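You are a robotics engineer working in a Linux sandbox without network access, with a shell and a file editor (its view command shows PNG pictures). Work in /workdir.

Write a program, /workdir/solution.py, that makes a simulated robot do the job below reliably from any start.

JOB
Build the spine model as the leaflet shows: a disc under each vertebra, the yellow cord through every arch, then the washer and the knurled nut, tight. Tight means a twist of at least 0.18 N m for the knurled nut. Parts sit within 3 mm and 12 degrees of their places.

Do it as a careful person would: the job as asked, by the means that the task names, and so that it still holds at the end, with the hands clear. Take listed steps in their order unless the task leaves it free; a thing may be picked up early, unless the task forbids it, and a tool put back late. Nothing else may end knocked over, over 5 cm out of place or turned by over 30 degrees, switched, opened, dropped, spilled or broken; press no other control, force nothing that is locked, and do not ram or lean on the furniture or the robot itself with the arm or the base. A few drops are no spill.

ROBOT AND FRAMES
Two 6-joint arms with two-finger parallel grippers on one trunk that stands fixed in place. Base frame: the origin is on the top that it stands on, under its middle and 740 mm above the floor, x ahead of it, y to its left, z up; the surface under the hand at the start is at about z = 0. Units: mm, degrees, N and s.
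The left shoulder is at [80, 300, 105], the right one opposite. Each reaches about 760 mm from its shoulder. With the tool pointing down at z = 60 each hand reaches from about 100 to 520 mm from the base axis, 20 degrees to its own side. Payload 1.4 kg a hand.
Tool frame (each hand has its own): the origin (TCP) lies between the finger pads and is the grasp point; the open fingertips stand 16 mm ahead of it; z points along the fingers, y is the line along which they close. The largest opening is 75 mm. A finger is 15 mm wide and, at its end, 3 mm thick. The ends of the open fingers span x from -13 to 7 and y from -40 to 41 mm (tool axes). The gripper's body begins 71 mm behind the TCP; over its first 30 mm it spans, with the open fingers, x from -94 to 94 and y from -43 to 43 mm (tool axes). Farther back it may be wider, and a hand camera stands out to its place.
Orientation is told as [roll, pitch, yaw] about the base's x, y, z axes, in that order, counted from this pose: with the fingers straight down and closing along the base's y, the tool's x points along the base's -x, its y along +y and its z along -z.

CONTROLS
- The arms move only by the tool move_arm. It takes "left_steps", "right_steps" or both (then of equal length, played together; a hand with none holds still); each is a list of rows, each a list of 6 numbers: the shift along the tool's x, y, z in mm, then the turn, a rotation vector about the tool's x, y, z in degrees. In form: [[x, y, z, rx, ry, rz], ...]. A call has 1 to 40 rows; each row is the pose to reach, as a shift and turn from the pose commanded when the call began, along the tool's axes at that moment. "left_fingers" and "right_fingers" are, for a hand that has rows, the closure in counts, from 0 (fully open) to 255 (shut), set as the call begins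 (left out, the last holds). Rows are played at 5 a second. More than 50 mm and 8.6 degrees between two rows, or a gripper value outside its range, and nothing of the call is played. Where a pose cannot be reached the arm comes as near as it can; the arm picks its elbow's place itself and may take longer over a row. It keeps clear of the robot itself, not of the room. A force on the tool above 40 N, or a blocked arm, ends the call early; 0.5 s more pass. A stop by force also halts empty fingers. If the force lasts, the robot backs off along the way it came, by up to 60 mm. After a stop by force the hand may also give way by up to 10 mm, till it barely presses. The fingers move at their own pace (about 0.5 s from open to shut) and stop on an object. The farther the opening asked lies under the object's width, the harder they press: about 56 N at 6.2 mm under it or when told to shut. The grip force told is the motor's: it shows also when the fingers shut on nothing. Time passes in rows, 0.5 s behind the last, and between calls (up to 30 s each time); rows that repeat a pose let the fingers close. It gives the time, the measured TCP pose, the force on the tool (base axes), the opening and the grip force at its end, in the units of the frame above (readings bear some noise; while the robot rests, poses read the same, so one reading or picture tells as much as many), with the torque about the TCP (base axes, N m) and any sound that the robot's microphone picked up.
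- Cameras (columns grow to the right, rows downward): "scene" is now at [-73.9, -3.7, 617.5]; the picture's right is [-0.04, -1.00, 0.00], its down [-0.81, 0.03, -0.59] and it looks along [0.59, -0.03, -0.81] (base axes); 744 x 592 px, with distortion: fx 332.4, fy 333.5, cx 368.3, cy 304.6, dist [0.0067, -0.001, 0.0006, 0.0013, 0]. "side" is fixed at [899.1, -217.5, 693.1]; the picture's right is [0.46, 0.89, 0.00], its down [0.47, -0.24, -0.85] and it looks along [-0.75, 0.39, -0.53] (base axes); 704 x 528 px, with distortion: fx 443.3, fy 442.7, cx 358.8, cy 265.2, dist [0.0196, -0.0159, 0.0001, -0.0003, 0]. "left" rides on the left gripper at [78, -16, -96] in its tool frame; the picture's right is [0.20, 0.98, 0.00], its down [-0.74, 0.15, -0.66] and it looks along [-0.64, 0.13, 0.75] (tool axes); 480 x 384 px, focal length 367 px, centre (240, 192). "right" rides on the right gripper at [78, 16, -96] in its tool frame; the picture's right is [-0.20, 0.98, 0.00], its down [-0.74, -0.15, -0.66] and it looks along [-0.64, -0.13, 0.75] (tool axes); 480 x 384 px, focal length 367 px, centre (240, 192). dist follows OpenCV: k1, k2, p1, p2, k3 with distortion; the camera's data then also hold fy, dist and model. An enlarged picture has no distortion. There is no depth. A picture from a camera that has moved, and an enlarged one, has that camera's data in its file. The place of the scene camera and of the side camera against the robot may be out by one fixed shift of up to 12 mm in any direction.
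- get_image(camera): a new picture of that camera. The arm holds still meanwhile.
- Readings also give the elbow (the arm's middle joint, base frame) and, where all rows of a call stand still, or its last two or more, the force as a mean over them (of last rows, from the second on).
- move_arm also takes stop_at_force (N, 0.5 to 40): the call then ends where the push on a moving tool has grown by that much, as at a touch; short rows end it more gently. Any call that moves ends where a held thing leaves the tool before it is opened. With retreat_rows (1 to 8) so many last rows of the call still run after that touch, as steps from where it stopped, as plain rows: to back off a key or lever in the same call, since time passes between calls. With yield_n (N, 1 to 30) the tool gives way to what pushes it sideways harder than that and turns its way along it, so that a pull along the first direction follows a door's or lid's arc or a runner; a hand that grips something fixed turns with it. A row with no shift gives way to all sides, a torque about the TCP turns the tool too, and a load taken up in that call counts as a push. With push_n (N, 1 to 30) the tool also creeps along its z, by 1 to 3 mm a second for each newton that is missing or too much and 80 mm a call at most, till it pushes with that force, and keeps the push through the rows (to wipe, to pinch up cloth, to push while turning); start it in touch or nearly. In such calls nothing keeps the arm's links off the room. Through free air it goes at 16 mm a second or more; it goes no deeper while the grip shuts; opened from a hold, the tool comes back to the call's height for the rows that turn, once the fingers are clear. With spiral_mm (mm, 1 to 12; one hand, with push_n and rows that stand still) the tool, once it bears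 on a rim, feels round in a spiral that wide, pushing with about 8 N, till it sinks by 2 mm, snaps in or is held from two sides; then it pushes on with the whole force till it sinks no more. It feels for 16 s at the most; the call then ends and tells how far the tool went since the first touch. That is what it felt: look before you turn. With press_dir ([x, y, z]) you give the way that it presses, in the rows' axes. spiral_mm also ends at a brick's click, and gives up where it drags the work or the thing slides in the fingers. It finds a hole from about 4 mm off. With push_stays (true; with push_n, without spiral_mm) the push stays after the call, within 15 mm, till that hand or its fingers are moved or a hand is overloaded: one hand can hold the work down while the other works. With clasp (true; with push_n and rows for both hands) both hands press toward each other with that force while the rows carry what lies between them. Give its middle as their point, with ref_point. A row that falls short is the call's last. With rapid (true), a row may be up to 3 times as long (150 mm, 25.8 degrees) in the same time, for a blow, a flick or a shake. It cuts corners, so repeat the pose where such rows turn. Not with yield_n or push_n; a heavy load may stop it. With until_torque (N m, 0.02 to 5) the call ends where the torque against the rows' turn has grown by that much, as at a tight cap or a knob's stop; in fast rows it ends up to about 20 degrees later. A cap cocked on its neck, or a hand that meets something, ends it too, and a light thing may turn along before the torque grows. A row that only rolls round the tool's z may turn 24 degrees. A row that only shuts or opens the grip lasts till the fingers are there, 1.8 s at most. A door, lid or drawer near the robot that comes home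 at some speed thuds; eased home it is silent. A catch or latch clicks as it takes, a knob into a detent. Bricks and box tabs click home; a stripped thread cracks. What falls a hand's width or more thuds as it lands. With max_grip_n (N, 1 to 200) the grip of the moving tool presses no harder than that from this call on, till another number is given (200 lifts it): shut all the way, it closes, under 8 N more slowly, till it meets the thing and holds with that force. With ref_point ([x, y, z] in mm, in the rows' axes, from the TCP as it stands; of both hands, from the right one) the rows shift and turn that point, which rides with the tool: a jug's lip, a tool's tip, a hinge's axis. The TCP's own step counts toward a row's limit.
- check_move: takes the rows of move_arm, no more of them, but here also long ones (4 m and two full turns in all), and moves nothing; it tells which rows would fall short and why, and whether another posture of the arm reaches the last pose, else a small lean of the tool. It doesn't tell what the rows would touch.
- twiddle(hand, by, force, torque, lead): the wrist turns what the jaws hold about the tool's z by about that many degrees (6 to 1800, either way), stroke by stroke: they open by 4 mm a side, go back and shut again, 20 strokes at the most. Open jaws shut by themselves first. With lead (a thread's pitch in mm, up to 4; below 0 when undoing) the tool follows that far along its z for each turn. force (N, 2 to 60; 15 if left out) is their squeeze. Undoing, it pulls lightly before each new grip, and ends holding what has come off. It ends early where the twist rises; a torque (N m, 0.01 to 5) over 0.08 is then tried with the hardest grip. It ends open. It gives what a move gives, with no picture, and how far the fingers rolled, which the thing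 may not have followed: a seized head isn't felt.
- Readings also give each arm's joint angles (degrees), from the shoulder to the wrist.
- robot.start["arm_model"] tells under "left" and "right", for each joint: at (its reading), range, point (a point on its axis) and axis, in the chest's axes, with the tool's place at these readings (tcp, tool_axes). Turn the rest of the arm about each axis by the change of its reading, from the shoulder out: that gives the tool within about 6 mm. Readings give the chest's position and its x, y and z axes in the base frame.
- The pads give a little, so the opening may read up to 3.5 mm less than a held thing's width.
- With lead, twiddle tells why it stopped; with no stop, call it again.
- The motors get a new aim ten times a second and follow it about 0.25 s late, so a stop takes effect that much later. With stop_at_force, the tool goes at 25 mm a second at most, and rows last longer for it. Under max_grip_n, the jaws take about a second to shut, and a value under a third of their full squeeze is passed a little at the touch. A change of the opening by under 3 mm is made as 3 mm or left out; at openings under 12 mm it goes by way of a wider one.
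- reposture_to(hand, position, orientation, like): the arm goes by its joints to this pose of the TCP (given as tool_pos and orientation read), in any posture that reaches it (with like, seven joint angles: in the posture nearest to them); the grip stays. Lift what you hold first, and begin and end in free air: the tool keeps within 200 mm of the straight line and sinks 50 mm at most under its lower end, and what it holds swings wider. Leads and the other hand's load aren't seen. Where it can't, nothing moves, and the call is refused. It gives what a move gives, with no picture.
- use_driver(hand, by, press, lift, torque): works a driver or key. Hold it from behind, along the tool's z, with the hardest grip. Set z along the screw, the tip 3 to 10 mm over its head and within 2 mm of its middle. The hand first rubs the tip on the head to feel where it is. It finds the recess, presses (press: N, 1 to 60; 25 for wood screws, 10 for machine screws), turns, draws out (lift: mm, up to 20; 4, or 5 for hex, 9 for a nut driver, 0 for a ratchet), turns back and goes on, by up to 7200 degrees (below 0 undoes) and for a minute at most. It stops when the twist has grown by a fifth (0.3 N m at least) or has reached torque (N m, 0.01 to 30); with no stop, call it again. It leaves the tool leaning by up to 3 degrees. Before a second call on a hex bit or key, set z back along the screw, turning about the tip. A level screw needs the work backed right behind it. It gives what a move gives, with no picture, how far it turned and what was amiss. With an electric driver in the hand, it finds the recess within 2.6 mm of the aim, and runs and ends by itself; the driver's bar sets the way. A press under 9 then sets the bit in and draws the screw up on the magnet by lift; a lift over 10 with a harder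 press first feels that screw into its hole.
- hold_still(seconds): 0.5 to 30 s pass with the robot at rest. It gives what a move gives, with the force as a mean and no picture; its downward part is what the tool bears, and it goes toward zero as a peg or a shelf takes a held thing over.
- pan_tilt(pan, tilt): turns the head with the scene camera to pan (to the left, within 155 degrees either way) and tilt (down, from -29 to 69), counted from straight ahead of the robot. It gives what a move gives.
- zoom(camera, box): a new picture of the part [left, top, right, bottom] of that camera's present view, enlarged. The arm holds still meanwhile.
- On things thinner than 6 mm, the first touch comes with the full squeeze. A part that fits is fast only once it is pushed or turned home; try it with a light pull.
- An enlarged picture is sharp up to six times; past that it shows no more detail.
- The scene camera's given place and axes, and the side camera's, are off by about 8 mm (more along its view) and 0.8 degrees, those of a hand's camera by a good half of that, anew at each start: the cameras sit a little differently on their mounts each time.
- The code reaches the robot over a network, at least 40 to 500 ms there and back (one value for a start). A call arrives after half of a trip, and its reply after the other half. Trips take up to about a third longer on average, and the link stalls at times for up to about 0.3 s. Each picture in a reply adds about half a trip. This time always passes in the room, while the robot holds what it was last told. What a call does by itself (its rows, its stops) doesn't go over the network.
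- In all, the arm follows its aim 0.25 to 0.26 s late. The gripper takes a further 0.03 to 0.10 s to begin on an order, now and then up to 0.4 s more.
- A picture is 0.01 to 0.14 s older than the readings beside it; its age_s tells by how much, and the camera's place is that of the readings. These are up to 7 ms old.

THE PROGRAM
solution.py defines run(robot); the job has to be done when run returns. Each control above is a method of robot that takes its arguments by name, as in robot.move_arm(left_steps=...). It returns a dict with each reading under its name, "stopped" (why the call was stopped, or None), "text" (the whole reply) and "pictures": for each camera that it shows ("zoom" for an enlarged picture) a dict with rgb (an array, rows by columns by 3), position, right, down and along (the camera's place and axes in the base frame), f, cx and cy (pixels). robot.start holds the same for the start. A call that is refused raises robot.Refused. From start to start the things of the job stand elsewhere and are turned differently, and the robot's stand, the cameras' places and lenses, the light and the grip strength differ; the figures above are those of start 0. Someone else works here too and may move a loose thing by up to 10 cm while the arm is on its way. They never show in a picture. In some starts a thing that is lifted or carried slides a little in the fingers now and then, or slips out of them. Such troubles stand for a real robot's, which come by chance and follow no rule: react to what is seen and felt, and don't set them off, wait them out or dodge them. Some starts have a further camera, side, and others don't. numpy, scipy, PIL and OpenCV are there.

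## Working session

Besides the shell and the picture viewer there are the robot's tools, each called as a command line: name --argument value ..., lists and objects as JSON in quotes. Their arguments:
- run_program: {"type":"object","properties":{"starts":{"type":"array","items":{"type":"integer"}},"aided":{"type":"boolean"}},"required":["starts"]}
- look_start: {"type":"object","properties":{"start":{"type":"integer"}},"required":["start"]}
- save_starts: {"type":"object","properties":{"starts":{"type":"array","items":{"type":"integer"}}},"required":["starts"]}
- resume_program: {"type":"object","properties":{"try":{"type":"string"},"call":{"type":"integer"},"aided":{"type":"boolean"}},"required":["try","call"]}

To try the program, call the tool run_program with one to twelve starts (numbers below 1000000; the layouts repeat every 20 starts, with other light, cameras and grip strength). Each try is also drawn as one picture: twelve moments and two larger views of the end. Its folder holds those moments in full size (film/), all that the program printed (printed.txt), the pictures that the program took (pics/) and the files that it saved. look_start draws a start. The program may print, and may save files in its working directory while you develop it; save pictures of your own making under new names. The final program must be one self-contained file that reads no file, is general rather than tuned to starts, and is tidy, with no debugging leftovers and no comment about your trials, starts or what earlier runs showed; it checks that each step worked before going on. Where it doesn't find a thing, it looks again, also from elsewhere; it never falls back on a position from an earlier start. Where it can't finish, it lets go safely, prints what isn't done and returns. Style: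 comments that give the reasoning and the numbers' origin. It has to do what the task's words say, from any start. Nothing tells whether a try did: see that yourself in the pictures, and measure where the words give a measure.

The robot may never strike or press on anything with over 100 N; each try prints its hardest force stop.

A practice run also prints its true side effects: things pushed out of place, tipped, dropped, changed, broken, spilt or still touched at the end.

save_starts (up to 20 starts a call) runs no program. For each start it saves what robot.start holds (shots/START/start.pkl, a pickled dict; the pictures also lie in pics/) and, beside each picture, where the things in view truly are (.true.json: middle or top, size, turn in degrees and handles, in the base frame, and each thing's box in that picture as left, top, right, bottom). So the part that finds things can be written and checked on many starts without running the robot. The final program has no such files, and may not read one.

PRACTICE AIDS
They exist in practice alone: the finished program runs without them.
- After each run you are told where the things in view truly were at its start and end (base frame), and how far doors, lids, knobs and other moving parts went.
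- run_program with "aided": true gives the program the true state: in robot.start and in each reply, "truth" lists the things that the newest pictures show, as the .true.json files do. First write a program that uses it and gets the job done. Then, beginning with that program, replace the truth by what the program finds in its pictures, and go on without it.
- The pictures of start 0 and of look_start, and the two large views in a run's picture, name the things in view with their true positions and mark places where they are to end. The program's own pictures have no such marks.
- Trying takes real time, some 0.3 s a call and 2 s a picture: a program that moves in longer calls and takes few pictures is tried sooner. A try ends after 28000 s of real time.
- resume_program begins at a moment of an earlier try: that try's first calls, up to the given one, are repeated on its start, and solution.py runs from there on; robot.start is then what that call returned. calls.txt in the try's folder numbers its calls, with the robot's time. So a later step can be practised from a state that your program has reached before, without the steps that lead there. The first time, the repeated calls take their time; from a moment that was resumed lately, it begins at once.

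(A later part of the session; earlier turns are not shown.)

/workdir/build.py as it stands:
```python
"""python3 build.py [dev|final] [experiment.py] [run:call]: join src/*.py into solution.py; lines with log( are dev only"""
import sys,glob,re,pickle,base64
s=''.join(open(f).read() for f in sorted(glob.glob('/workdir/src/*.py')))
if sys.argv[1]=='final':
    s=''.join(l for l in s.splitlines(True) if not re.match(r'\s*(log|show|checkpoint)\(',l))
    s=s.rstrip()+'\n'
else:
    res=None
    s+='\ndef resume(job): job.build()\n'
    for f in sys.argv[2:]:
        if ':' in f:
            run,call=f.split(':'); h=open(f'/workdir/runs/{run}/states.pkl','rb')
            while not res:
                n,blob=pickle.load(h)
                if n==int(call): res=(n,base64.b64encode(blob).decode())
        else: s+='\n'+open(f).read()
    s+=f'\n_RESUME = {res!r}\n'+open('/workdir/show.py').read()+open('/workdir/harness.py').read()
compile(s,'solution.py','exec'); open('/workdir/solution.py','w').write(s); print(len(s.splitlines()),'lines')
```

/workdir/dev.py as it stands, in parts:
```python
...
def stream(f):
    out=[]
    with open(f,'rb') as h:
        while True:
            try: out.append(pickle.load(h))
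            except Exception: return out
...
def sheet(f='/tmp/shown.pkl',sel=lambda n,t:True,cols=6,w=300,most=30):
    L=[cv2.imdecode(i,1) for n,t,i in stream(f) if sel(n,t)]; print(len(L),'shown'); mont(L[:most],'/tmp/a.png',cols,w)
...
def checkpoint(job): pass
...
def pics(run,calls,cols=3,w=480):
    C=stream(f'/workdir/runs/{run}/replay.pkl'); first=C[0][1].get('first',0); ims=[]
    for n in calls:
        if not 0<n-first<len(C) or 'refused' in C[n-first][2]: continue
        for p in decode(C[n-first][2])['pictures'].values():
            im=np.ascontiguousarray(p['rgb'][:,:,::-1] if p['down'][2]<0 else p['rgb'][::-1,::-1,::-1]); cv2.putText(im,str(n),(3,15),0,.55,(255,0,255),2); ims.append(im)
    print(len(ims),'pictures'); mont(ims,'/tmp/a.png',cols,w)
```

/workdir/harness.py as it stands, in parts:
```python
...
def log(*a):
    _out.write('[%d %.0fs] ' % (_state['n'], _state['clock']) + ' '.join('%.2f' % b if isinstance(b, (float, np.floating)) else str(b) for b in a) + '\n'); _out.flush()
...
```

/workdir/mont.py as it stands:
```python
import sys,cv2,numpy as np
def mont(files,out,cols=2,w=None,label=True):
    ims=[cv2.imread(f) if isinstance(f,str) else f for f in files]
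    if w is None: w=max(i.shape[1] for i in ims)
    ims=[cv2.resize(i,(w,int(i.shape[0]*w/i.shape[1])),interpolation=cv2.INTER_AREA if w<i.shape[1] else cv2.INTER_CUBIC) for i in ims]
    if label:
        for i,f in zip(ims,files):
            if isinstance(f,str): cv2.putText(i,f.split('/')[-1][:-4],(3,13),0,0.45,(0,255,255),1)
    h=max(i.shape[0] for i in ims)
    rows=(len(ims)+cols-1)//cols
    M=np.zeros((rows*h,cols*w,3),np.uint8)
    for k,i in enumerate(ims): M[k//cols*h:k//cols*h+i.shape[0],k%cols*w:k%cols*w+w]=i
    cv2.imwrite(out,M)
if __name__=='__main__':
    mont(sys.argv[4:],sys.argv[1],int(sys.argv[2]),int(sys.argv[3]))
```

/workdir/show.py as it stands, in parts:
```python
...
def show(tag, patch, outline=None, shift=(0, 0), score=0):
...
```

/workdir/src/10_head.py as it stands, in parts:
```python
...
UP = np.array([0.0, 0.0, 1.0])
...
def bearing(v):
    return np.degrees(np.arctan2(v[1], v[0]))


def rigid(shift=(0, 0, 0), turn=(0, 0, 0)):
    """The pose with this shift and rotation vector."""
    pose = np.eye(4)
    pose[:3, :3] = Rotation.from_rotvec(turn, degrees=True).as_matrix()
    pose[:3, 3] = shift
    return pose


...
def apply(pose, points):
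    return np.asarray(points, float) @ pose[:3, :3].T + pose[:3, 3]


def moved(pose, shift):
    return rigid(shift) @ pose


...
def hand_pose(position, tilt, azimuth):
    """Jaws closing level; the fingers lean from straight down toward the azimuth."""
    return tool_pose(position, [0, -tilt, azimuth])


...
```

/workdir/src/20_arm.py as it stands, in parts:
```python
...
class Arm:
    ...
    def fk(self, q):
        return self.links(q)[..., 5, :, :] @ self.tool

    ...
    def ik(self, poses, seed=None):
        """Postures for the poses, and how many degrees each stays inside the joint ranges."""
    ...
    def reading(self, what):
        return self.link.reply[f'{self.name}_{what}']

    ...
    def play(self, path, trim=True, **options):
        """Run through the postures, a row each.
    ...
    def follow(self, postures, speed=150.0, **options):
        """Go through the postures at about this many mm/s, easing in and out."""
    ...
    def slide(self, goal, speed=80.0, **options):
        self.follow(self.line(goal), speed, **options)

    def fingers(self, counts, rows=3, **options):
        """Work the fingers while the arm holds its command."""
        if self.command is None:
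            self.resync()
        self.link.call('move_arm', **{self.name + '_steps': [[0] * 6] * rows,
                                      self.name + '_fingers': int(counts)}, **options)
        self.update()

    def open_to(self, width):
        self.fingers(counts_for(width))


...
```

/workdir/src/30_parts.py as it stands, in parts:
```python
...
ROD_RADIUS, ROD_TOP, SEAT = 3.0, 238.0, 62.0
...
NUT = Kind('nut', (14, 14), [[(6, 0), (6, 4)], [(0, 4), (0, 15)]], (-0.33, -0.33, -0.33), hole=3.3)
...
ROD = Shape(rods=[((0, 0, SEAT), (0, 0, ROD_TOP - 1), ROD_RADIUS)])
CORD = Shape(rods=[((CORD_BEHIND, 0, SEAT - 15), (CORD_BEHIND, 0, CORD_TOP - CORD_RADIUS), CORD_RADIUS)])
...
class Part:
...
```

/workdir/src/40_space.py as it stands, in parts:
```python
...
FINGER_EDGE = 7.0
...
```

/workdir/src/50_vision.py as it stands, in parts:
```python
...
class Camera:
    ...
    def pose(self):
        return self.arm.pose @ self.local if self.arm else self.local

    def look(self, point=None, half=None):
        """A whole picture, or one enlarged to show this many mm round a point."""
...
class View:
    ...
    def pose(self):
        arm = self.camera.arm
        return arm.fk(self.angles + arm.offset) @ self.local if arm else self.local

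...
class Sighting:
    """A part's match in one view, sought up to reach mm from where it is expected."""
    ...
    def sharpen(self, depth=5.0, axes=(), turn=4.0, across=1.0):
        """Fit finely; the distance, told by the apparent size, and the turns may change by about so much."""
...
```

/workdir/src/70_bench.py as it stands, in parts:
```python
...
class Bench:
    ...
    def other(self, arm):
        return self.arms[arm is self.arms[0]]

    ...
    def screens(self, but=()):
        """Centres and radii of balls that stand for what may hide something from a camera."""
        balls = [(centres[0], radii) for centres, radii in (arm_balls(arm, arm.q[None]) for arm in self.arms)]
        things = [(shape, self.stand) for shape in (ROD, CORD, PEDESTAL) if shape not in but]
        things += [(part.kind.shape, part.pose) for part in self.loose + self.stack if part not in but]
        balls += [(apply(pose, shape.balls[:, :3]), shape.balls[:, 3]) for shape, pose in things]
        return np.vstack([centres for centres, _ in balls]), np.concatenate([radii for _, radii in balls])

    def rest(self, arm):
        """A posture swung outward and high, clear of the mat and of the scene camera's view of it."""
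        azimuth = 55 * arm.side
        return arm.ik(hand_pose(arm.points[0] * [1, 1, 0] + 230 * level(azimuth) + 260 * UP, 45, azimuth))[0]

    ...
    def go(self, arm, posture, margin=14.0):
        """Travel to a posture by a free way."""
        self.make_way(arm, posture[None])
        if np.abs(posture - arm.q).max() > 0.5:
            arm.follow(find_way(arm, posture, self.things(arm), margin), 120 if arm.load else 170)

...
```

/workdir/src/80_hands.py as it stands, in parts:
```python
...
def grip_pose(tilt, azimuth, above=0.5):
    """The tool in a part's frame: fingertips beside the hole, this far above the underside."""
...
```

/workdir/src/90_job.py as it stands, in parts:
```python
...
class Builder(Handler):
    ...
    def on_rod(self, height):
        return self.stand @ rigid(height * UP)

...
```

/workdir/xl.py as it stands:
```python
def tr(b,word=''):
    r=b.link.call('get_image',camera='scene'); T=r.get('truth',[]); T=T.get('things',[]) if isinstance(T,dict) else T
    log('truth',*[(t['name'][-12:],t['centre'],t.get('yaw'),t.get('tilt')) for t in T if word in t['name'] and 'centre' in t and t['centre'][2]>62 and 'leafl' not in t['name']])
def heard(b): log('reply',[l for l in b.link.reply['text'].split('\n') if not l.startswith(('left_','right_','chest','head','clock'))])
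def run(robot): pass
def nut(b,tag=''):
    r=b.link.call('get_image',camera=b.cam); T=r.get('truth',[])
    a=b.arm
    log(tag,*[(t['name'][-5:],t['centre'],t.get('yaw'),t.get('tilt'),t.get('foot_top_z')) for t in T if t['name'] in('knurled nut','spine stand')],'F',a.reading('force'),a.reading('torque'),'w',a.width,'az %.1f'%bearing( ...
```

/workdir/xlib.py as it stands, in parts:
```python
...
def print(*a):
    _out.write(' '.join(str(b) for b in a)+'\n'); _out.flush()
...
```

resume_program --try "020_start3" --call 455 --aided true

```text
start 3: the program ran to its end; ended at 787 s after 10 calls; force stops 0; side effects: none; picture: runs/021_start3/film.png
truly, at the start (base frame, mm): spine stand middle [294.0, 6.0, 129.0], turned -82.0 degrees; spinal disc middle [267.0, 107.0, 14.0], turned 101.0 degrees; purple vertebra middle [431.0, -187.0, 22.0], turned -72.0 degrees; spinal disc middle [311.0, 236.0, 14.0], turned -82.0 degrees; blue vertebra middle [351.0, 136.0, 22.0], turned -92.0 degrees; spinal disc middle [434.0, 169.0, 14.0], turned 12.0 degrees; green vertebra middle [263.0, -139.0, 22.0], turned -77.0 degrees; spinal disc middle [235.0, -239.0, 14.0], turned -82.0 degrees; orange vertebra middle [215.0, 206.0, 22.0], turned -90.0 degrees; spinal disc middle [324.0, -224.0, 14.0], turned -82.0 degrees; red vertebra middle [370.0, -109.0, 22.0], turned -88.0 degrees; thick washer middle [415.0, 99.0, 12.0], turned -82.0 degrees; knurled nut middle [435.0, -40.0, 18.0], turned -82.0 degrees; muscle stimulator middle [330.0, -374.0, 59.0], turned 6.0 degrees; blue shorts middle [455.0, 449.0, 33.0], its own corners (two of the hem, then the upper outer ends) [[507.0, 446.0, 1.0], [487.0, 564.0, 1.0], [378.0, 565.0, 5.0], [369.0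, 414.0, 3.0]], the middle of its top edge [429.0, 525.0, 1.0], 19% lying open; green lead middle [468.0, -447.0, 13.0]
truly, at the end (base frame, mm): spine stand middle [293.0, 7.0, 129.0], turned -83.0 degrees; spinal disc middle [282.0, 6.0, 107.0], turned 121.0 degrees; purple vertebra middle [307.0, 9.0, 91.0], turned -83.0 degrees; spinal disc middle [282.0, 6.0, 76.0], turned -75.0 degrees; blue vertebra middle [307.0, 11.0, 122.0], turned -79.0 degrees; spinal disc middle [282.0, 6.0, 138.0], turned -11.0 degrees; green vertebra middle [308.0, 8.0, 153.0], turned -84.0 degrees; spinal disc middle [282.0, 6.0, 199.0], turned -5.0 degrees; orange vertebra middle [307.0, 9.0, 184.0], turned -83.0 degrees; spinal disc middle [282.0, 6.0, 168.0], turned -4.0 degrees; red vertebra middle [308.0, 10.0, 215.0], turned -83.0 degrees; thick washer middle [281.0, 6.0, 228.0], turned -126.0 degrees; knurled nut middle [281.0, 6.0, 244.0], turned -73.0 degrees; spine model board middle [312.0, 9.0, 5.0], turned -82.0 degrees; spine model leaflet middle [587.0, 21.0, 133.0], turned -84.0 degrees; muscle stimulator middle [330.0, -374.0, 59.0], turned 6.0 degrees
```

```bash
cd /workdir && cat runs/021_start3/out.txt | cut -c1-250; python3 -c "
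from dev import *
pics('021_start3',[n for n in range(456,466)],4,380)"
```

```text
[457 779s] down -8 ('stand', [293.0, 7.0, 129.0], -83.0, 0, [10.0, 248.0]) ('d nut', [281.0, 6.0, 246.0], -76.0, 7, [236.0, 255.0]) F [-0.4, 1.2, 1.9] [-0.04, 0.03, 0.01] w 25.20 az 37.1 [280.31   4.29 259.79]
[459 779s] checkpoint
[461 781s] open ('stand', [293.0, 7.0, 129.0], -83.0, 0, [10.0, 248.0]) ('d nut', [281.0, 6.0, 244.0], -73.0, 0, [237.0, 252.0]) F [0.8, 1.1, 1.5] [-0.04, 0.0, 0.02] w 42.20 az 37.1 [280.51   4.59 259.11]
[465 786s] wait ('stand', [293.0, 7.0, 129.0], -83.0, 0, [10.0, 248.0]) ('d nut', [281.0, 6.0, 244.0], -73.0, 0, [237.0, 252.0]) F [0.2, 0.9, 1.7] [-0.05, 0.02, -0.02] w 42.20 az 37.1 [280.51   4.59 259.11]
[465 786s] checkpoint
[465 786s] cpu 0.10
7 pictures
```

View /tmp/a.png

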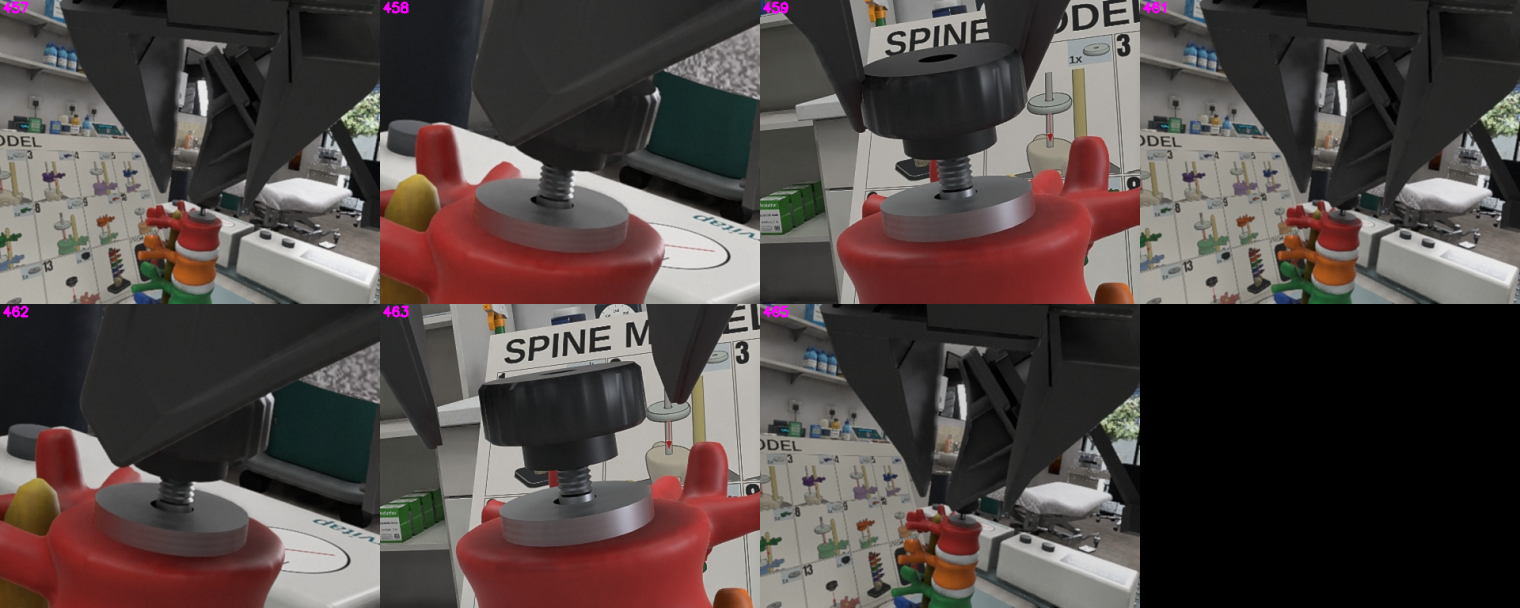

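```bash
cd /workdir && cat > x6.py <<'E'
def arc(b,arm,centre,azs,tilt=48,above=4):
    poses=np.array([rigid(centre)@grip_pose(tilt,a,above) for a in azs])
    return arm.ik(poses)
def resume(b):
    arm=b.arm; other=b.other(arm); b.cam=arm.name
    centre=(arm.pose@arm.load[1])[:3,3]; log(centre, b.stand[:3,3])
    arm.load=None
    b.go(other,b.rest(other))
    arm.open_to(50)
    centre=np.r_[b.stand[:2,3],237]
    az=np.arange(180,-180,-4.)
    q,room=arc(b,arm,centre,az); az=az[room>5]; log(az[0],az[-1])
    now=bearing(arm.pose[:3,2])
    arm.follow(arc(b,arm,centre,np.linspace(now,az[-1],10))[0])
    rays=[]
    for a0,a in zip(np.linspace(az[-1],az[0],5)[[0,0,1,2,3]],np.linspace(az[-1],az[0],5)):
        arm.follow(arc(b,arm,centre,np.linspace(a0,a,5))[0])
        part=Part(NUT,rigid(centre))
        view=b.eyes[arm].look(part.top,25)
        s=Sighting(view,part,6,3.0,b.screens([ROD,CORD,*b.stack])).sharpen(5); show('nut',s)
        log('az',a,s.score,s.part.place-centre,s.shift)
    checkpoint(b)
    b.centre,b.az=centre,az
    for k in range(8):
        arm.fingers(255,6,max_grip_n=20); nut(b,'grip')
        arm.follow(arc(b,arm,centre,az)[0],190,trim=False); heard(b); nut(b,'turn %d'%k)
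        arm.open_to(46)
        arm.follow(arc(b,arm,centre,az[::-1])[0],190)
    checkpoint(b)
E
python3 build.py dev xl.py x6.py 021_start3:465
```

```text
1775 lines
```

resume_program --try "021_start3" --call 465 --aided true

```text
start 3: the program ran to its end; ended at 915 s after 61 calls; force stops 0; side effects: none; picture: runs/022_start3/film.png
truly, at the start (base frame, mm): spine stand middle [294.0, 6.0, 129.0], turned -82.0 degrees; spinal disc middle [267.0, 107.0, 14.0], turned 101.0 degrees; purple vertebra middle [431.0, -187.0, 22.0], turned -72.0 degrees; spinal disc middle [311.0, 236.0, 14.0], turned -82.0 degrees; blue vertebra middle [351.0, 136.0, 22.0], turned -92.0 degrees; spinal disc middle [434.0, 169.0, 14.0], turned 12.0 degrees; green vertebra middle [263.0, -139.0, 22.0], turned -77.0 degrees; spinal disc middle [235.0, -239.0, 14.0], turned -82.0 degrees; orange vertebra middle [215.0, 206.0, 22.0], turned -90.0 degrees; spinal disc middle [324.0, -224.0, 14.0], turned -82.0 degrees; red vertebra middle [370.0, -109.0, 22.0], turned -88.0 degrees; thick washer middle [415.0, 99.0, 12.0], turned -82.0 degrees; knurled nut middle [435.0, -40.0, 18.0], turned -82.0 degrees; muscle stimulator middle [330.0, -374.0, 59.0], turned 6.0 degrees; blue shorts middle [455.0, 449.0, 33.0], its own corners (two of the hem, then the upper outer ends) [[507.0, 446.0, 1.0], [487.0, 564.0, 1.0], [378.0, 565.0, 5.0], [369.0, 414.0, 3.0]], the middle of its top edge [429.0, 525.0, 1.0], 19% lying open; green lead middle [468.0, -447.0, 13.0]
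truly, at the end (base frame, mm): spine stand middle [293.0, 7.0, 129.0], turned -83.0 degrees; spinal disc middle [282.0, 6.0, 107.0], turned 121.0 degrees; purple vertebra middle [307.0, 9.0, 91.0], turned -83.0 degrees; spinal disc middle [282.0, 6.0, 76.0], turned -75.0 degrees; blue vertebra middle [307.0, 11.0, 122.0], turned -79.0 degrees; spinal disc middle [282.0, 6.0, 138.0], turned -11.0 degrees; green vertebra middle [308.0, 8.0, 153.0], turned -84.0 degrees; spinal disc middle [281.0, 6.0, 199.0], turned -5.0 degrees; orange vertebra middle [307.0, 9.0, 184.0], turned -83.0 degrees; spinal disc middle [282.0, 6.0, 168.0], turned -4.0 degrees; red vertebra middle [307.0, 9.0, 215.0], turned -83.0 degrees; thick washer middle [281.0, 6.0, 228.0], turned -126.0 degrees; knurled nut middle [281.0, 6.0, 242.0], turned 148.0 degrees; spine model board middle [312.0, 9.0, 5.0], turned -82.0 degrees; spine model leaflet middle [587.0, 21.0, 133.0], turned -84.0 degrees; blue shorts middle [455.0, 449.0, 33.0], its own corners (two of the hem, then the upper outer ends) [[507.0, 446.0, 1.0], [487.0, 564.0, 1.0], [378.0, 565.0, 5.0], [369.0, 414.0, 3.0]], the middle of its top edge [429.0, 525.0, 1.0], 19% lying open
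```

```bash
cd /workdir && ./o | sed 's/, \[10.0, 248.0\]//; s/\.0\([],]\)/\1/g' | grep -v "reply \['moved" | cut -c1-200; python3 -c "
from dev import *
sheet('runs/022_start3/shown.pkl',cols=5)"
```

```text
[465 0s] [279.69   4.69 242.44] [279.05   4.31  10.  ]
[467 792s] 108.00 0.00
[470 796s] az 0.00 0.63 [ 5.45 -1.32  1.67] [ 0.4  -2.02]
[472 798s] az 27.00 0.53 [4.96 1.06 1.68] [ 0.61 -2.13]
[474 801s] az 54.00 0.38 [-6.97  2.92  0.39] [-7.18 -0.11]
[476 803s] az 81.00 0.63 [0.81 1.87 2.18] [ 0.21 -2.33]
[478 806s] az 108.00 0.52 [-0.55  5.11  1.08] [ 0.28 -1.54]
[478 806s] checkpoint
[480 809s] grip ('stand', [293, 7, 129], -83, 0) ('d nut', [281, 6, 244], -73, 0, [237, 252]) F [-0.7, 0.1, 0.3] [-0.05, -0.03, 0] w 27.20 az 107.9 [281.69  -2.77 256.92]
[481 814s] reply ["right joints allow a turn about the tool's z of: [50, -190]"]
[482 814s] turn 0 ('stand', [293, 7, 129], -83, 0) ('d nut', [281, 6, 244], 180, 0, [236, 251]) F [0.5, -4, -2.8] [0.17, 0.01, 0.05] w 27.20 az -0.2 [271.27   4.47 257.11]
[486 823s] grip ('stand', [293, 7, 129], -83, 0) ('d nut', [281, 6, 244], 180, 0, [236, 251]) F [-0.8, 0.5, -0.2] [-0.03, 0.12, 0.02] w 25.70 az 108.3 [281.18  -2.6  256.93]
[487 827s] reply ["right joints allow a turn about the tool's z of: [50, -190]"]
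[488 827s] turn 1 ('stand', [293, 7, 129], -83, 0) ('d nut', [281, 6, 244], 70, 0, [236, 251]) F [-0.4, -3.3, -1.7] [-0.04, -0.05, 0.05] w 25.70 az -0.1 [271.81   4.3  256.91]
[492 836s] grip ('stand', [293, 7, 129], -83, 0) ('d nut', [281, 6, 244], 70, 0, [236, 251]) F [-2.1, -0.2, -0.1] [0.06, -0.07, -0.01] w 26.90 az 108.0 [281.83  -2.64 256.99]
[493 841s] reply ["right joints allow a turn about the tool's z of: [50, -190]"]
[494 841s] turn 2 ('stand', [293, 7, 129], -83, 0) ('d nut', [281, 6, 243], -36, 0, [236, 251]) F [-0.8, -3.7, -2.5] [0.14, -0.02, 0.06] w 26.70 az 0.1 [271.21   4.18 257.14]
[498 850s] grip ('stand', [293, 7, 129], -83, 0) ('d nut', [281, 6, 243], -36, 0, [236, 251]) F [-2.3, 0.4, -0.4] [0.01, -0.06, -0.01] w 26.80 az 108.0 [281.1   -2.34 256.86]
[499 854s] reply ["right joints allow a turn about the tool's z of: [50, -190]"]
[500 854s] turn 3 ('stand', [293, 7, 129], -83, 0) ('d nut', [281, 6, 243], -145, 0, [235, 251]) F [-0.1, -3.9, -1.7] [0.11, -0.03, 0.07] w 26.70 az -0.3 [271.95   4.34 257.22]
[504 864s] grip ('stand', [293, 7, 129], -83, 0) ('d nut', [281, 6, 243], -144, 0, [235, 251]) F [-0.7, -1.2, 0.3] [0.05, -0.03, 0.02] w 25.60 az 107.9 [281.88  -2.39 257.3 ]
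[505 868s] reply ["right joints allow a turn about the tool's z of: [50, -190]"]
[506 868s] turn 4 ('stand', [293, 7, 129], -83, 0) ('d nut', [281, 6, 243], 111, 0, [235, 250]) F [-0.2, -3.2, -0.2] [-0.02, 0, 0.09] w 25.40 az 0.2 [271.33   4.03 257.41]
[510 877s] grip ('stand', [293, 7, 129], -83, 0) ('d nut', [281, 6, 243], 111, 0, [235, 250]) F [-0.6, 0.6, -0.5] [0, 0.04, -0.02] w 27.00 az 108.3 [281.25  -1.39 256.31]
[511 882s] reply ["right joints allow a turn about the tool's z of: [50, -190]"]
[512 882s] turn 5 ('stand', [293, 7, 129], -83, 0) ('d nut', [281, 6, 242], 4, 0, [235, 250]) F [1.1, -1.7, -1.3] [-0.11, 0.09, 0.07] w 27.00 az -0.1 [272.5    4.08 256.41]
[516 891s] grip ('stand', [293, 7, 129], -83, 0) ('d nut', [281, 6, 242], 4, 0, [235, 250]) F [-0.8, -0.2, -0.4] [0.05, -0.05, -0.01] w 26.30 az 108.1 [282.02  -3.09 256.97]
[517 895s] reply ["right joints allow a turn about the tool's z of: [50, -190]"]
[518 895s] turn 6 ('stand', [293, 7, 129], -83, 0) ('d nut', [281, 6, 242], -107, 0, [235, 250]) F [0.1, -0.6, 0.2] [-0.01, -0.01, 0.04] w 26.00 az -0.1 [270.85   4.21 257.42]
[522 904s] grip ('stand', [293, 7, 129], -83, 0) ('d nut', [281, 6, 242], -107, 0, [235, 250]) F [-1.6, -0.4, -0.8] [-0.01, 0.01, -0.02] w 26.70 az 108.5 [281.52  -2.77 256.71]
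[523 909s] reply ["right joints allow a turn about the tool's z of: [50, -190]"]
[524 909s] turn 7 ('stand', [293, 7, 129], -83, 0) ('d nut', [281, 6, 242], 148, 0, [234, 249]) F [0.6, -1.3, 0.1] [-0.07, 0.03, 0.02] w 26.30 az 0.3 [270.86   4.1  257.02]
[526 915s] checkpoint
[526 915s] cpu 1.18
5 shown
```

View /tmp/a.png

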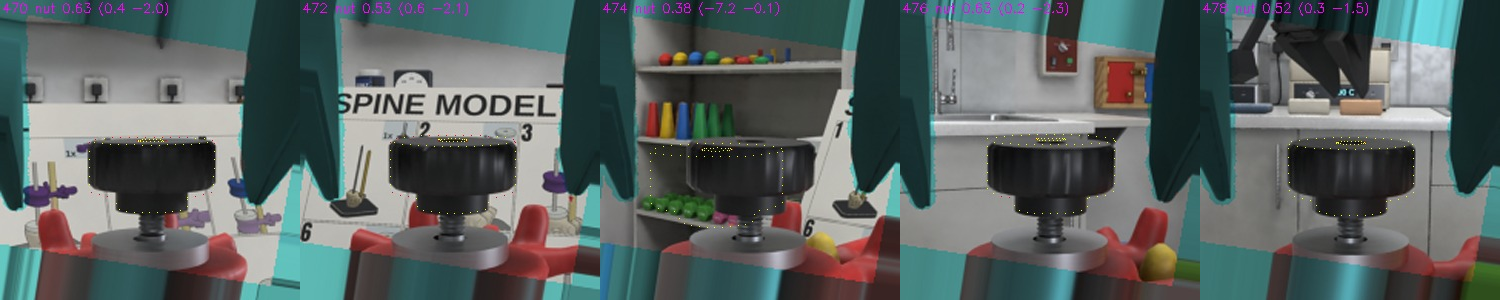

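```bash
cd /workdir && cat > x6.py <<'E'
def arc(b,arm,centre,azs,tilt=48,above=4):
    poses=np.array([rigid(centre)@grip_pose(tilt,a,above) for a in azs])
    return arm.ik(poses)
def resume(b):
    arm=b.arm; centre,az=b.centre,b.az
    for k in range(8,30):
        centre[2]=max(239-0.3*k,233)
        checkpoint(b)
        arm.fingers(255,5,max_grip_n=30)
        try: arm.follow(arc(b,arm,centre,az)[0],190,trim=False,until_torque=0.15)
        except Trouble as t:
            log(t); nut(b,'stop %d'%k); break
        nut(b,'turn %d'%k)
        arm.open_to(46)
        arm.follow(arc(b,arm,centre,az[::-1])[0],190)
    checkpoint(b)
E
python3 build.py dev xl.py x6.py 022_start3:526
```

```text
1762 lines
```

resume_program --try "022_start3" --call 526 --aided true

```text
start 3: the program ran to its end; ended at 985 s after 24 calls; force stops 0; side effects: sp nut is still touched; picture: runs/023_start3/film.png
truly, at the start (base frame, mm): spine stand middle [294.0, 6.0, 129.0], turned -82.0 degrees; spinal disc middle [267.0, 107.0, 14.0], turned 101.0 degrees; purple vertebra middle [431.0, -187.0, 22.0], turned -72.0 degrees; spinal disc middle [311.0, 236.0, 14.0], turned -82.0 degrees; blue vertebra middle [351.0, 136.0, 22.0], turned -92.0 degrees; spinal disc middle [434.0, 169.0, 14.0], turned 12.0 degrees; green vertebra middle [263.0, -139.0, 22.0], turned -77.0 degrees; spinal disc middle [235.0, -239.0, 14.0], turned -82.0 degrees; orange vertebra middle [215.0, 206.0, 22.0], turned -90.0 degrees; spinal disc middle [324.0, -224.0, 14.0], turned -82.0 degrees; red vertebra middle [370.0, -109.0, 22.0], turned -88.0 degrees; thick washer middle [415.0, 99.0, 12.0], turned -82.0 degrees; knurled nut middle [435.0, -40.0, 18.0], turned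 -82.0 degrees; muscle stimulator middle [330.0, -374.0, 59.0], turned 6.0 degrees; blue shorts middle [455.0, 449.0, 33.0], its own corners (two of the hem, then the upper outer ends) [[507.0, 446.0, 1.0], [487.0, 564.0, 1.0], [378.0, 565.0, 5.0], [369.0, 414.0, 3.0]], the middle of its top edge [429.0, 525.0, 1.0], 19% lying open; green lead middle [468.0, -447.0, 13.0]
truly, at the end (base frame, mm): spine stand middle [293.0, 7.0, 129.0], turned -83.0 degrees; spinal disc middle [282.0, 6.0, 107.0], turned 121.0 degrees; purple vertebra middle [307.0, 9.0, 91.0], turned -83.0 degrees; spinal disc middle [282.0, 6.0, 76.0], turned -75.0 degrees; blue vertebra middle [307.0, 11.0, 122.0], turned -79.0 degrees; spinal disc middle [282.0, 6.0, 138.0], turned -11.0 degrees; green vertebra middle [308.0, 8.0, 153.0], turned -84.0 degrees; spinal disc middle [281.0, 6.0, 200.0], turned -5.0 degrees; orange vertebra middle [307.0, 9.0, 184.0], turned -83.0 degrees; spinal disc middle [282.0, 6.0, 169.0], turned -4.0 degrees; red vertebra middle [307.0, 10.0, 215.0], turned -83.0 degrees; thick washer middle [281.0, 6.0, 229.0], turned -126.0 degrees; knurled nut middle [281.0, 6.0, 240.0], turned 28.0 degrees; spine model board middle [312.0, 9.0, 5.0], turned -82.0 degrees; blue shorts middle [455.0, 449.0, 33.0], its own corners (two of the hem, then the upper outer ends) [[507.0, 446.0, 1.0], [487.0, 564.0, 1.0], [378.0, 565.0, 5.0], [369.0, 414.0, 3.0]], the middle of its top edge [429.0, 525.0, 1.0], 19% lying open; spine model leaflet middle [587.0, 21.0, 133.0], turned -84.0 degrees
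```

```bash
cd /workdir && ./o | sed 's/, \[10.0, 248.0\]//; s/\.0\([],]\)/\1/g' | cut -c1-250; python3 -c "
from dev import *
C=stream('runs/023_start3/replay.pkl')
print(C[-3][2]['text'])"
```

```text
[526 0s] checkpoint
[529 925s] turn 8 ('stand', [293, 7, 129], -83, 0) ('d nut', [281, 6, 242], 40, 0, [234, 249]) F [-0.4, -4.6, -0.3] [0.08, 0.11, 0.04] w 26.90 az 0.4 [271.31   4.28 258.02]
[531 931s] checkpoint
[534 940s] turn 9 ('stand', [293, 7, 129], -83, 0) ('d nut', [281, 6, 241], -68, 0, [234, 249]) F [0.5, -4.2, -1.4] [0.08, -0.18, 0.09] w 25.00 az 0.0 [272.28   4.23 257.05]
[536 946s] checkpoint
[539 955s] turn 10 ('stand', [293, 7, 129], -83, 0) ('d nut', [281, 6, 241], -175, 0, [233, 248]) F [0.4, -2.1, -2.1] [-0.05, 0, 0.01] w 26.80 az 0.2 [272.06   4.17 255.8 ]
[541 961s] checkpoint
[544 970s] turn 11 ('stand', [293, 7, 129], -83, 0) ('d nut', [281, 6, 241], 75, 0, [233, 248]) F [-0.1, -3.8, -1.2] [0.01, -0.03, 0.01] w 26.10 az 0.1 [272.17   3.2  256.7 ]
[546 976s] checkpoint
[549 985s] the right arm stopped: stopped in row 10 (right hand): the torque grew by the amount asked; the commanded pose is now the measured one
[550 985s] stop 12 ('stand', [293, 7, 129], -83, 0) ('d nut', [281, 6, 240], 28, 0, [233, 248]) F [0.4, -1.4, 1.9] [0.07, 0.2, 0.01] w 25.20 az 53.3 [275.93  -1.55 256.1 ]
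[550 985s] checkpoint
[550 985s] cpu 0.46
clock: 983.7
left_tool_pos: [194.3, 492.8, 267.8]
left_orientation: [2.0, -48.6, 54.1]
left_force: [0.9, -0.2, -0.3]
left_torque: [0.06, 0.0, 0.0]
left_width: 36.7
left_grasp_force: 0.0
left_joint angles: [-53.4, -34.2, 0.0, 105.3, 60.3, 92.6, 0.5]
left_elbow: [-17.0, 197.0, 322.9]
right_tool_pos: [278.3, -1.6, 257.6]
right_orientation: [4.9, -48.9, 44.6]
right_force: [-0.6, -1.6, 2.3]
right_torque: [0.13, 0.25, -0.04]
right_width: 25.4
right_grasp_force: 31.2
right_joint angles: [54.1, -9.1, 0.0, 93.8, 46.2, 92.4, 6.3]
right_elbow: [47.0, -317.9, 365.9]
right joints allow a turn about the tool's z of: [110.0, -130.0]
chest position: [-0.1, -0.0, 105.1]
chest axes: [[1.0, 0.0, 0.0], [0.0, 1.0, 0.0], [0.0, 0.0, 1.0]]
head pan, tilt: [1.6, 50.9]
stopped in row 10 (right hand): the torque grew by the amount asked; the commanded pose is now the measured one
```

```bash
cd /workdir && cat > x6.py <<'E'
def arc(b,arm,centre,azs,tilt=48,above=4):
    poses=np.array([rigid(centre)@grip_pose(tilt,a,above) for a in azs])
    return arm.ik(poses)
def resume(b):
    arm=b.arm; centre,az=b.centre,b.az
    tip=b.on_rod(ROD_TOP-12)[:3,3]
    b.eyes[arm].look(tip,25)
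    for a in (45,35,25,15,5,0):
        arm.follow(arc(b,arm,centre,[a])[0],100,trim=False); nut(b,'to %d'%a); log(arm.q-arm.aim)
        if bearing(arm.pose[:3,2])-a>4: break
    b.eyes[arm].look(tip,25)
    checkpoint(b)
E
python3 build.py dev xl.py x6.py 023_start3:550
```

```text
1758 lines
```

resume_program --try "023_start3" --call 550 --aided true

```text
start 3: the program ran to its end; ended at 998 s after 14 calls; force stops 0; side effects: sp nut is still touched; picture: runs/024_start3/film.png
truly, at the start (base frame, mm): spine stand middle [294.0, 6.0, 129.0], turned -82.0 degrees; spinal disc middle [267.0, 107.0, 14.0], turned 101.0 degrees; purple vertebra middle [431.0, -187.0, 22.0], turned -72.0 degrees; spinal disc middle [311.0, 236.0, 14.0], turned -82.0 degrees; blue vertebra middle [351.0, 136.0, 22.0], turned -92.0 degrees; spinal disc middle [434.0, 169.0, 14.0], turned 12.0 degrees; green vertebra middle [263.0, -139.0, 22.0], turned -77.0 degrees; spinal disc middle [235.0, -239.0, 14.0], turned -82.0 degrees; orange vertebra middle [215.0, 206.0, 22.0], turned -90.0 degrees; spinal disc middle [324.0, -224.0, 14.0], turned -82.0 degrees; red vertebra middle [370.0, -109.0, 22.0], turned -88.0 degrees; thick washer middle [415.0, 99.0, 12.0], turned -82.0 degrees; knurled nut middle [435.0, -40.0, 18.0], turned -82.0 degrees; muscle stimulator middle [330.0, -374.0, 59.0], turned 6.0 degrees; blue shorts middle [455.0, 449.0, 33.0], its own corners (two of the hem, then the upper outer ends) [[507.0, 446.0, 1.0], [487.0, 564.0, 1.0], [378.0, 565.0, 5.0], [369.0, 414.0, 3.0]], the middle of its top edge [429.0, 525.0, 1.0], 19% lying open; green lead middle [468.0, -447.0, 13.0]
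truly, at the end (base frame, mm): spine stand middle [293.0, 7.0, 129.0], turned -83.0 degrees; spinal disc middle [282.0, 6.0, 107.0], turned 121.0 degrees; purple vertebra middle [307.0, 9.0, 91.0], turned -83.0 degrees; spinal disc middle [282.0, 6.0, 76.0], turned -75.0 degrees; blue vertebra middle [306.0, 11.0, 122.0], turned -79.0 degrees; spinal disc middle [282.0, 6.0, 138.0], turned -11.0 degrees; green vertebra middle [308.0, 8.0, 153.0], turned -84.0 degrees; spinal disc middle [281.0, 6.0, 200.0], turned -5.0 degrees; orange vertebra middle [307.0, 9.0, 184.0], turned -83.0 degrees; spinal disc middle [281.0, 6.0, 169.0], turned -4.0 degrees; red vertebra middle [307.0, 9.0, 215.0], turned -83.0 degrees; thick washer middle [281.0, 6.0, 229.0], turned -126.0 degrees; knurled nut middle [281.0, 6.0, 240.0], turned -23.0 degrees; spine model board middle [312.0, 9.0, 5.0], turned -82.0 degrees; blue shorts middle [455.0, 449.0, 33.0], its own corners (two of the hem, then the upper outer ends) [[507.0, 446.0, 1.0], [487.0, 564.0, 1.0], [378.0, 565.0, 5.0], [369.0, 414.0, 3.0]], the middle of its top edge [429.0, 525.0, 1.0], 19% lying open; spine model leaflet middle [587.0, 21.0, 133.0], turned -84.0 degrees
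```

```bash
cd /workdir && ./o | sed 's/, \[10.0, 248.0\]//; s/\.0\([],]\)/\1/g' | cut -c1-250; python3 -c "
from dev import *
pics('024_start3',[551,564],2,380)"
```

```text
[553 987s] to 45 ('stand', [293, 7, 129], -83, 0) ('d nut', [281, 6, 240], 20, 0, [233, 248]) F [0.4, -2.5, -0.6] [0.08, 0.19, 0.07] w 25.20 az 45.4 [274.31  -0.32 256.46]
[553 987s] [-0.22  0.17 -0.41  0.2  -0.44  0.11]
[555 989s] to 35 ('stand', [293, 7, 129], -83, 0) ('d nut', [281, 6, 240], 11, 0, [233, 248]) F [1.1, -1, -0.1] [0, -0.08, 0.03] w 25.10 az 36.1 [273.86   0.66 256.22]
[555 989s] [-0.46 -0.16  0.08 -0.41 -1.06 -0.7 ]
[557 991s] to 25 ('stand', [293, 7, 129], -83, 0) ('d nut', [281, 6, 240], 1, 0, [233, 248]) F [-0.1, -1.7, -0.1] [0.05, 0.15, 0.07] w 25.10 az 25.2 [273.08   1.72 256.49]
[557 991s] [-0.15  0.15 -0.42  0.15 -0.23 -0.04]
[559 993s] to 15 ('stand', [293, 7, 129], -83, 0) ('d nut', [281, 6, 240], -9, 0, [233, 248]) F [0, -1.7, -0.2] [0.01, 0.11, 0.06] w 25.10 az 15.7 [272.32   2.72 256.24]
[559 993s] [-0.12 -0.34  0.31 -0.6  -0.35 -0.63]
[561 995s] to 5 ('stand', [293, 7, 129], -83, 0) ('d nut', [281, 6, 240], -18, 0, [233, 248]) F [2.4, -1.4, -1] [0, 0.04, 0.08] w 25.10 az 5.5 [272.12   3.51 256.42]
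[561 995s] [-0.1  -0.27  0.14 -0.39 -0.21 -0.74]
[563 997s] to 0 ('stand', [293, 7, 129], -83, 0) ('d nut', [281, 6, 240], -23, 0, [233, 248]) F [1, -1.3, -1.1] [-0.14, 0.05, 0.03] w 25.00 az 0.6 [272.28   4.1  256.37]
[563 997s] [-0.03 -0.5   0.55 -0.79  0.04 -0.73]
[564 997s] checkpoint
[564 997s] cpu 0.26
2 pictures
```

View /tmp/a.png

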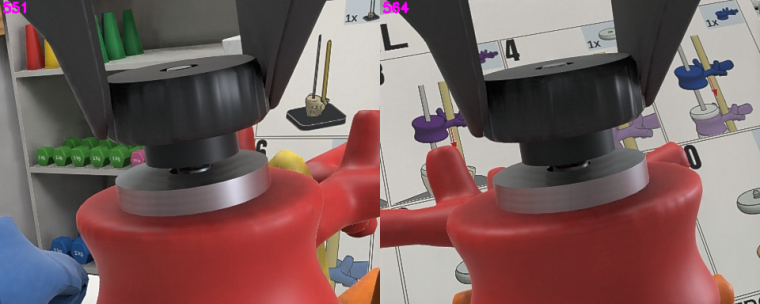

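```bash
cd /workdir && cat > x6.py <<'E'
def arc(b,arm,centre,azs,tilt=48,above=4):
    poses=np.array([rigid(centre)@grip_pose(tilt,a,above) for a in azs])
    return arm.ik(poses)
def resume(b):
    arm=b.arm; centre,az=b.centre,b.az
    tip=b.on_rod(ROD_TOP-12)[:3,3]
    for k in range(13,30):
        centre[2]=max(239-0.3*k,233)
        arm.open_to(46)
        arm.follow(arc(b,arm,centre,az[::-1])[0],190)
        checkpoint(b)
        arm.fingers(255,5,max_grip_n=12)
        try: arm.follow(arc(b,arm,centre,az)[0],190,trim=False,until_torque=0.25)
        except Trouble as t:
            log(t); nut(b,'stop %d'%k); break
        nut(b,'turn %d'%k)
    b.eyes[arm].look(tip,25)
    checkpoint(b)
E
python3 build.py dev xl.py x6.py 024_start3:564
```

```text
1764 lines
```

resume_program --try "024_start3" --call 564 --aided true

```text
start 3: the program ran to its end; ended at 1127 s after 47 calls; force stops 0; side effects: sp nut is still touched; picture: runs/025_start3/film.png
truly, at the start (base frame, mm): spine stand middle [294.0, 6.0, 129.0], turned -82.0 degrees; spinal disc middle [267.0, 107.0, 14.0], turned 101.0 degrees; purple vertebra middle [431.0, -187.0, 22.0], turned -72.0 degrees; spinal disc middle [311.0, 236.0, 14.0], turned -82.0 degrees; blue vertebra middle [351.0, 136.0, 22.0], turned -92.0 degrees; spinal disc middle [434.0, 169.0, 14.0], turned 12.0 degrees; green vertebra middle [263.0, -139.0, 22.0], turned -77.0 degrees; spinal disc middle [235.0, -239.0, 14.0], turned -82.0 degrees; orange vertebra middle [215.0, 206.0, 22.0], turned -90.0 degrees; spinal disc middle [324.0, -224.0, 14.0], turned -82.0 degrees; red vertebra middle [370.0, -109.0, 22.0], turned -88.0 degrees; thick washer middle [415.0, 99.0, 12.0], turned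 -82.0 degrees; knurled nut middle [435.0, -40.0, 18.0], turned -82.0 degrees; muscle stimulator middle [330.0, -374.0, 59.0], turned 6.0 degrees; blue shorts middle [455.0, 449.0, 33.0], its own corners (two of the hem, then the upper outer ends) [[507.0, 446.0, 1.0], [487.0, 564.0, 1.0], [378.0, 565.0, 5.0], [369.0, 414.0, 3.0]], the middle of its top edge [429.0, 525.0, 1.0], 19% lying open; green lead middle [468.0, -447.0, 13.0]
truly, at the end (base frame, mm): spine stand middle [293.0, 7.0, 129.0], turned -83.0 degrees; spinal disc middle [282.0, 6.0, 107.0], turned 121.0 degrees; purple vertebra middle [307.0, 9.0, 91.0], turned -83.0 degrees; spinal disc middle [282.0, 6.0, 76.0], turned -75.0 degrees; blue vertebra middle [307.0, 11.0, 122.0], turned -79.0 degrees; spinal disc middle [282.0, 6.0, 138.0], turned -11.0 degrees; green vertebra middle [308.0, 8.0, 153.0], turned -84.0 degrees; spinal disc middle [281.0, 6.0, 200.0], turned -5.0 degrees; orange vertebra middle [307.0, 9.0, 184.0], turned -84.0 degrees; spinal disc middle [281.0, 6.0, 169.0], turned -4.0 degrees; red vertebra middle [307.0, 9.0, 215.0], turned -83.0 degrees; thick washer middle [281.0, 6.0, 229.0], turned -127.0 degrees; knurled nut middle [281.0, 6.0, 238.0], turned -101.0 degrees; spine model board middle [312.0, 9.0, 5.0], turned -82.0 degrees; blue shorts middle [455.0, 449.0, 33.0], its own corners (two of the hem, then the upper outer ends) [[507.0, 446.0, 1.0], [487.0, 564.0, 1.0], [378.0, 565.0, 5.0], [369.0, 414.0, 3.0]], the middle of its top edge [429.0, 525.0, 1.0], 19% lying open; spine model leaflet middle [587.0, 21.0, 133.0], turned -84.0 degrees
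```

```bash
cd /workdir && ./o | sed 's/, \[10.0, 248.0\]//; s/\.0\([],]\)/\1/g' | cut -c1-250; python3 -c "
from dev import *
C=stream('runs/025_start3/replay.pkl')
print([l for l in C[-4][2]['text'].split('\n') if l.startswith(('right','stop'))])"
```

```text
[566 1003s] checkpoint
[569 1012s] turn 13 ('stand', [293, 7, 129], -83, 0) ('d nut', [281, 6, 240], -130, 0, [233, 248]) F [-1.3, -3.1, -2] [0.03, 0.01, 0.04] w 27.20 az -0.1 [271.14   4.43 255.75]
[571 1018s] checkpoint
[574 1026s] turn 14 ('stand', [293, 7, 129], -83, 0) ('d nut', [281, 6, 240], 120, 0, [232, 247]) F [-0.8, -3.8, -1.9] [-0.02, 0, 0.07] w 26.40 az -0.0 [271.36   4.42 255.32]
[576 1032s] checkpoint
[579 1039s] turn 15 ('stand', [293, 7, 129], -83, 0) ('d nut', [281, 6, 239], 22, 0, [232, 247]) F [-0.6, -4.1, -1.4] [-0.07, 0.02, 0.11] w 25.50 az 0.3 [271.55   4.07 254.97]
[581 1045s] checkpoint
[584 1054s] turn 16 ('stand', [293, 7, 129], -83, 0) ('d nut', [281, 6, 239], -84, 0, [232, 247]) F [0.1, -4, -2.7] [0.07, 0, 0.08] w 27.30 az 0.1 [271.81   4.35 254.5 ]
[586 1060s] checkpoint
[589 1067s] turn 17 ('stand', [293, 7, 129], -83, 0) ('d nut', [281, 6, 239], 167, 0, [231, 246]) F [0.2, -1.6, 0.7] [0, 0.04, 0.06] w 26.80 az 0.3 [271.18   4.31 254.8 ]
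[591 1073s] checkpoint
[594 1082s] turn 18 ('stand', [293, 7, 129], -83, 0) ('d nut', [281, 6, 239], 67, 0, [231, 246]) F [0.3, -3, -3.7] [0.03, -0.03, 0.02] w 25.50 az -0.2 [271.16   4.42 253.13]
[596 1088s] checkpoint
[599 1096s] turn 19 ('stand', [293, 7, 129], -83, 0) ('d nut', [281, 6, 238], -36, 0, [231, 246]) F [-0.4, 0.2, 0.1] [-0.05, -0.04, -0.06] w 26.80 az 0.2 [270.56   3.99 254.78]
[601 1102s] checkpoint
[604 1112s] turn 20 ('stand', [293, 7, 129], -83, 0) ('d nut', [281, 6, 238], -84, 0, [231, 246]) F [-1.3, -0.8, -0.2] [0.05, 0.03, 0.04] w 26.00 az 0.9 [265.15   3.04 253.08]
[606 1118s] checkpoint
[609 1126s] the right arm stopped: stopped in row 10 (right hand): the torque grew by the amount asked; the commanded pose is now the measured one
[610 1126s] stop 21 ('stand', [293, 7, 129], -83, 0) ('d nut', [281, 6, 238], -101, 0, [231, 246]) F [-0.8, -0.5, 0.2] [-0.05, -0.01, 0.04] w 25.70 az 55.3 [278.2    1.55 253.96]
[611 1126s] checkpoint
[611 1126s] cpu 0.81
['right_tool_pos: [280.4, 1.3, 255.3]', 'right_orientation: [3.7, -49.3, 48.2]', 'right_force: [-0.6, -0.9, 0.5]', 'right_torque: [0.1, 0.04, 0.0]', 'right_width: 25.7', 'right_grasp_force: 12.4', 'right_joint angles: [53.5, -8.7, 0.0, 94.2, 45.1, 90.3, 3.5]', 'right_elbow: [48.1, -316.0, 365.9]', "right joints allow a turn about the tool's z of: [120.0, -120.0]", 'stopped in row 10 (right hand): the torque grew by the amount asked; the commanded pose is now the measured one']
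```

```bash
cd /workdir && cat > x6.py <<'E'
def arc(b,arm,centre,azs,tilt=72):
    poses=[]
    for a in azs:
        p=hand_pose(0*UP,tilt,a)
        poses.append(moved(p,centre+5*UP-apply(p,[FINGER_EDGE,0,6])))
    return arm.ik(np.array(poses))
def resume(b):
    arm=b.arm; centre=b.centre; centre[2]=233.5
    tip=b.on_rod(ROD_TOP-12)[:3,3]
    arm.open_to(46)
    arm.slide(moved(arm.pose,10*UP))
    arm.slide(moved(arm.fk(arc(b,arm,centre,[90])[0][0]),10*UP))
    arm.slide(arm.fk(arc(b,arm,centre,[90])[0][0]))
    arm.slide(arm.fk(arc(b,arm,centre,[80])[0][0]))
    b.eyes[arm].look(tip,35)
    checkpoint(b)
    for a in range(77,60,-3):
        arm.play(np.repeat(arc(b,arm,centre,[a])[0],3,axis=0),trim=False); log('free',a,arm.reading('force'),arm.reading('torque'),arm.command-arm.read)
    arm.slide(arm.fk(arc(b,arm,centre,[90])[0][0]),trim=False)
    arm.slide(arm.fk(arc(b,arm,centre,[80])[0][0]),trim=False)
    arm.fingers(255,7,max_grip_n=200); nut(b,'grip'); log(arm.reading('grasp_force'))
    b.eyes[arm].look(tip,35)
    checkpoint(b)
    for a in range(77,40,-3):
        arm.play(np.repeat(arc(b,arm,centre,[a])[0],3,axis=0),trim=False); nut(b,'to %d'%a); log(arm.command-arm.read,[l for l in b.link.reply['text'].split('\n') if 'sound' in l or 'heard' in l])
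    b.eyes[arm].look(tip,35)
    checkpoint(b)
E
python3 build.py dev xl.py x6.py 025_start3:611
```

```text
1773 lines
```

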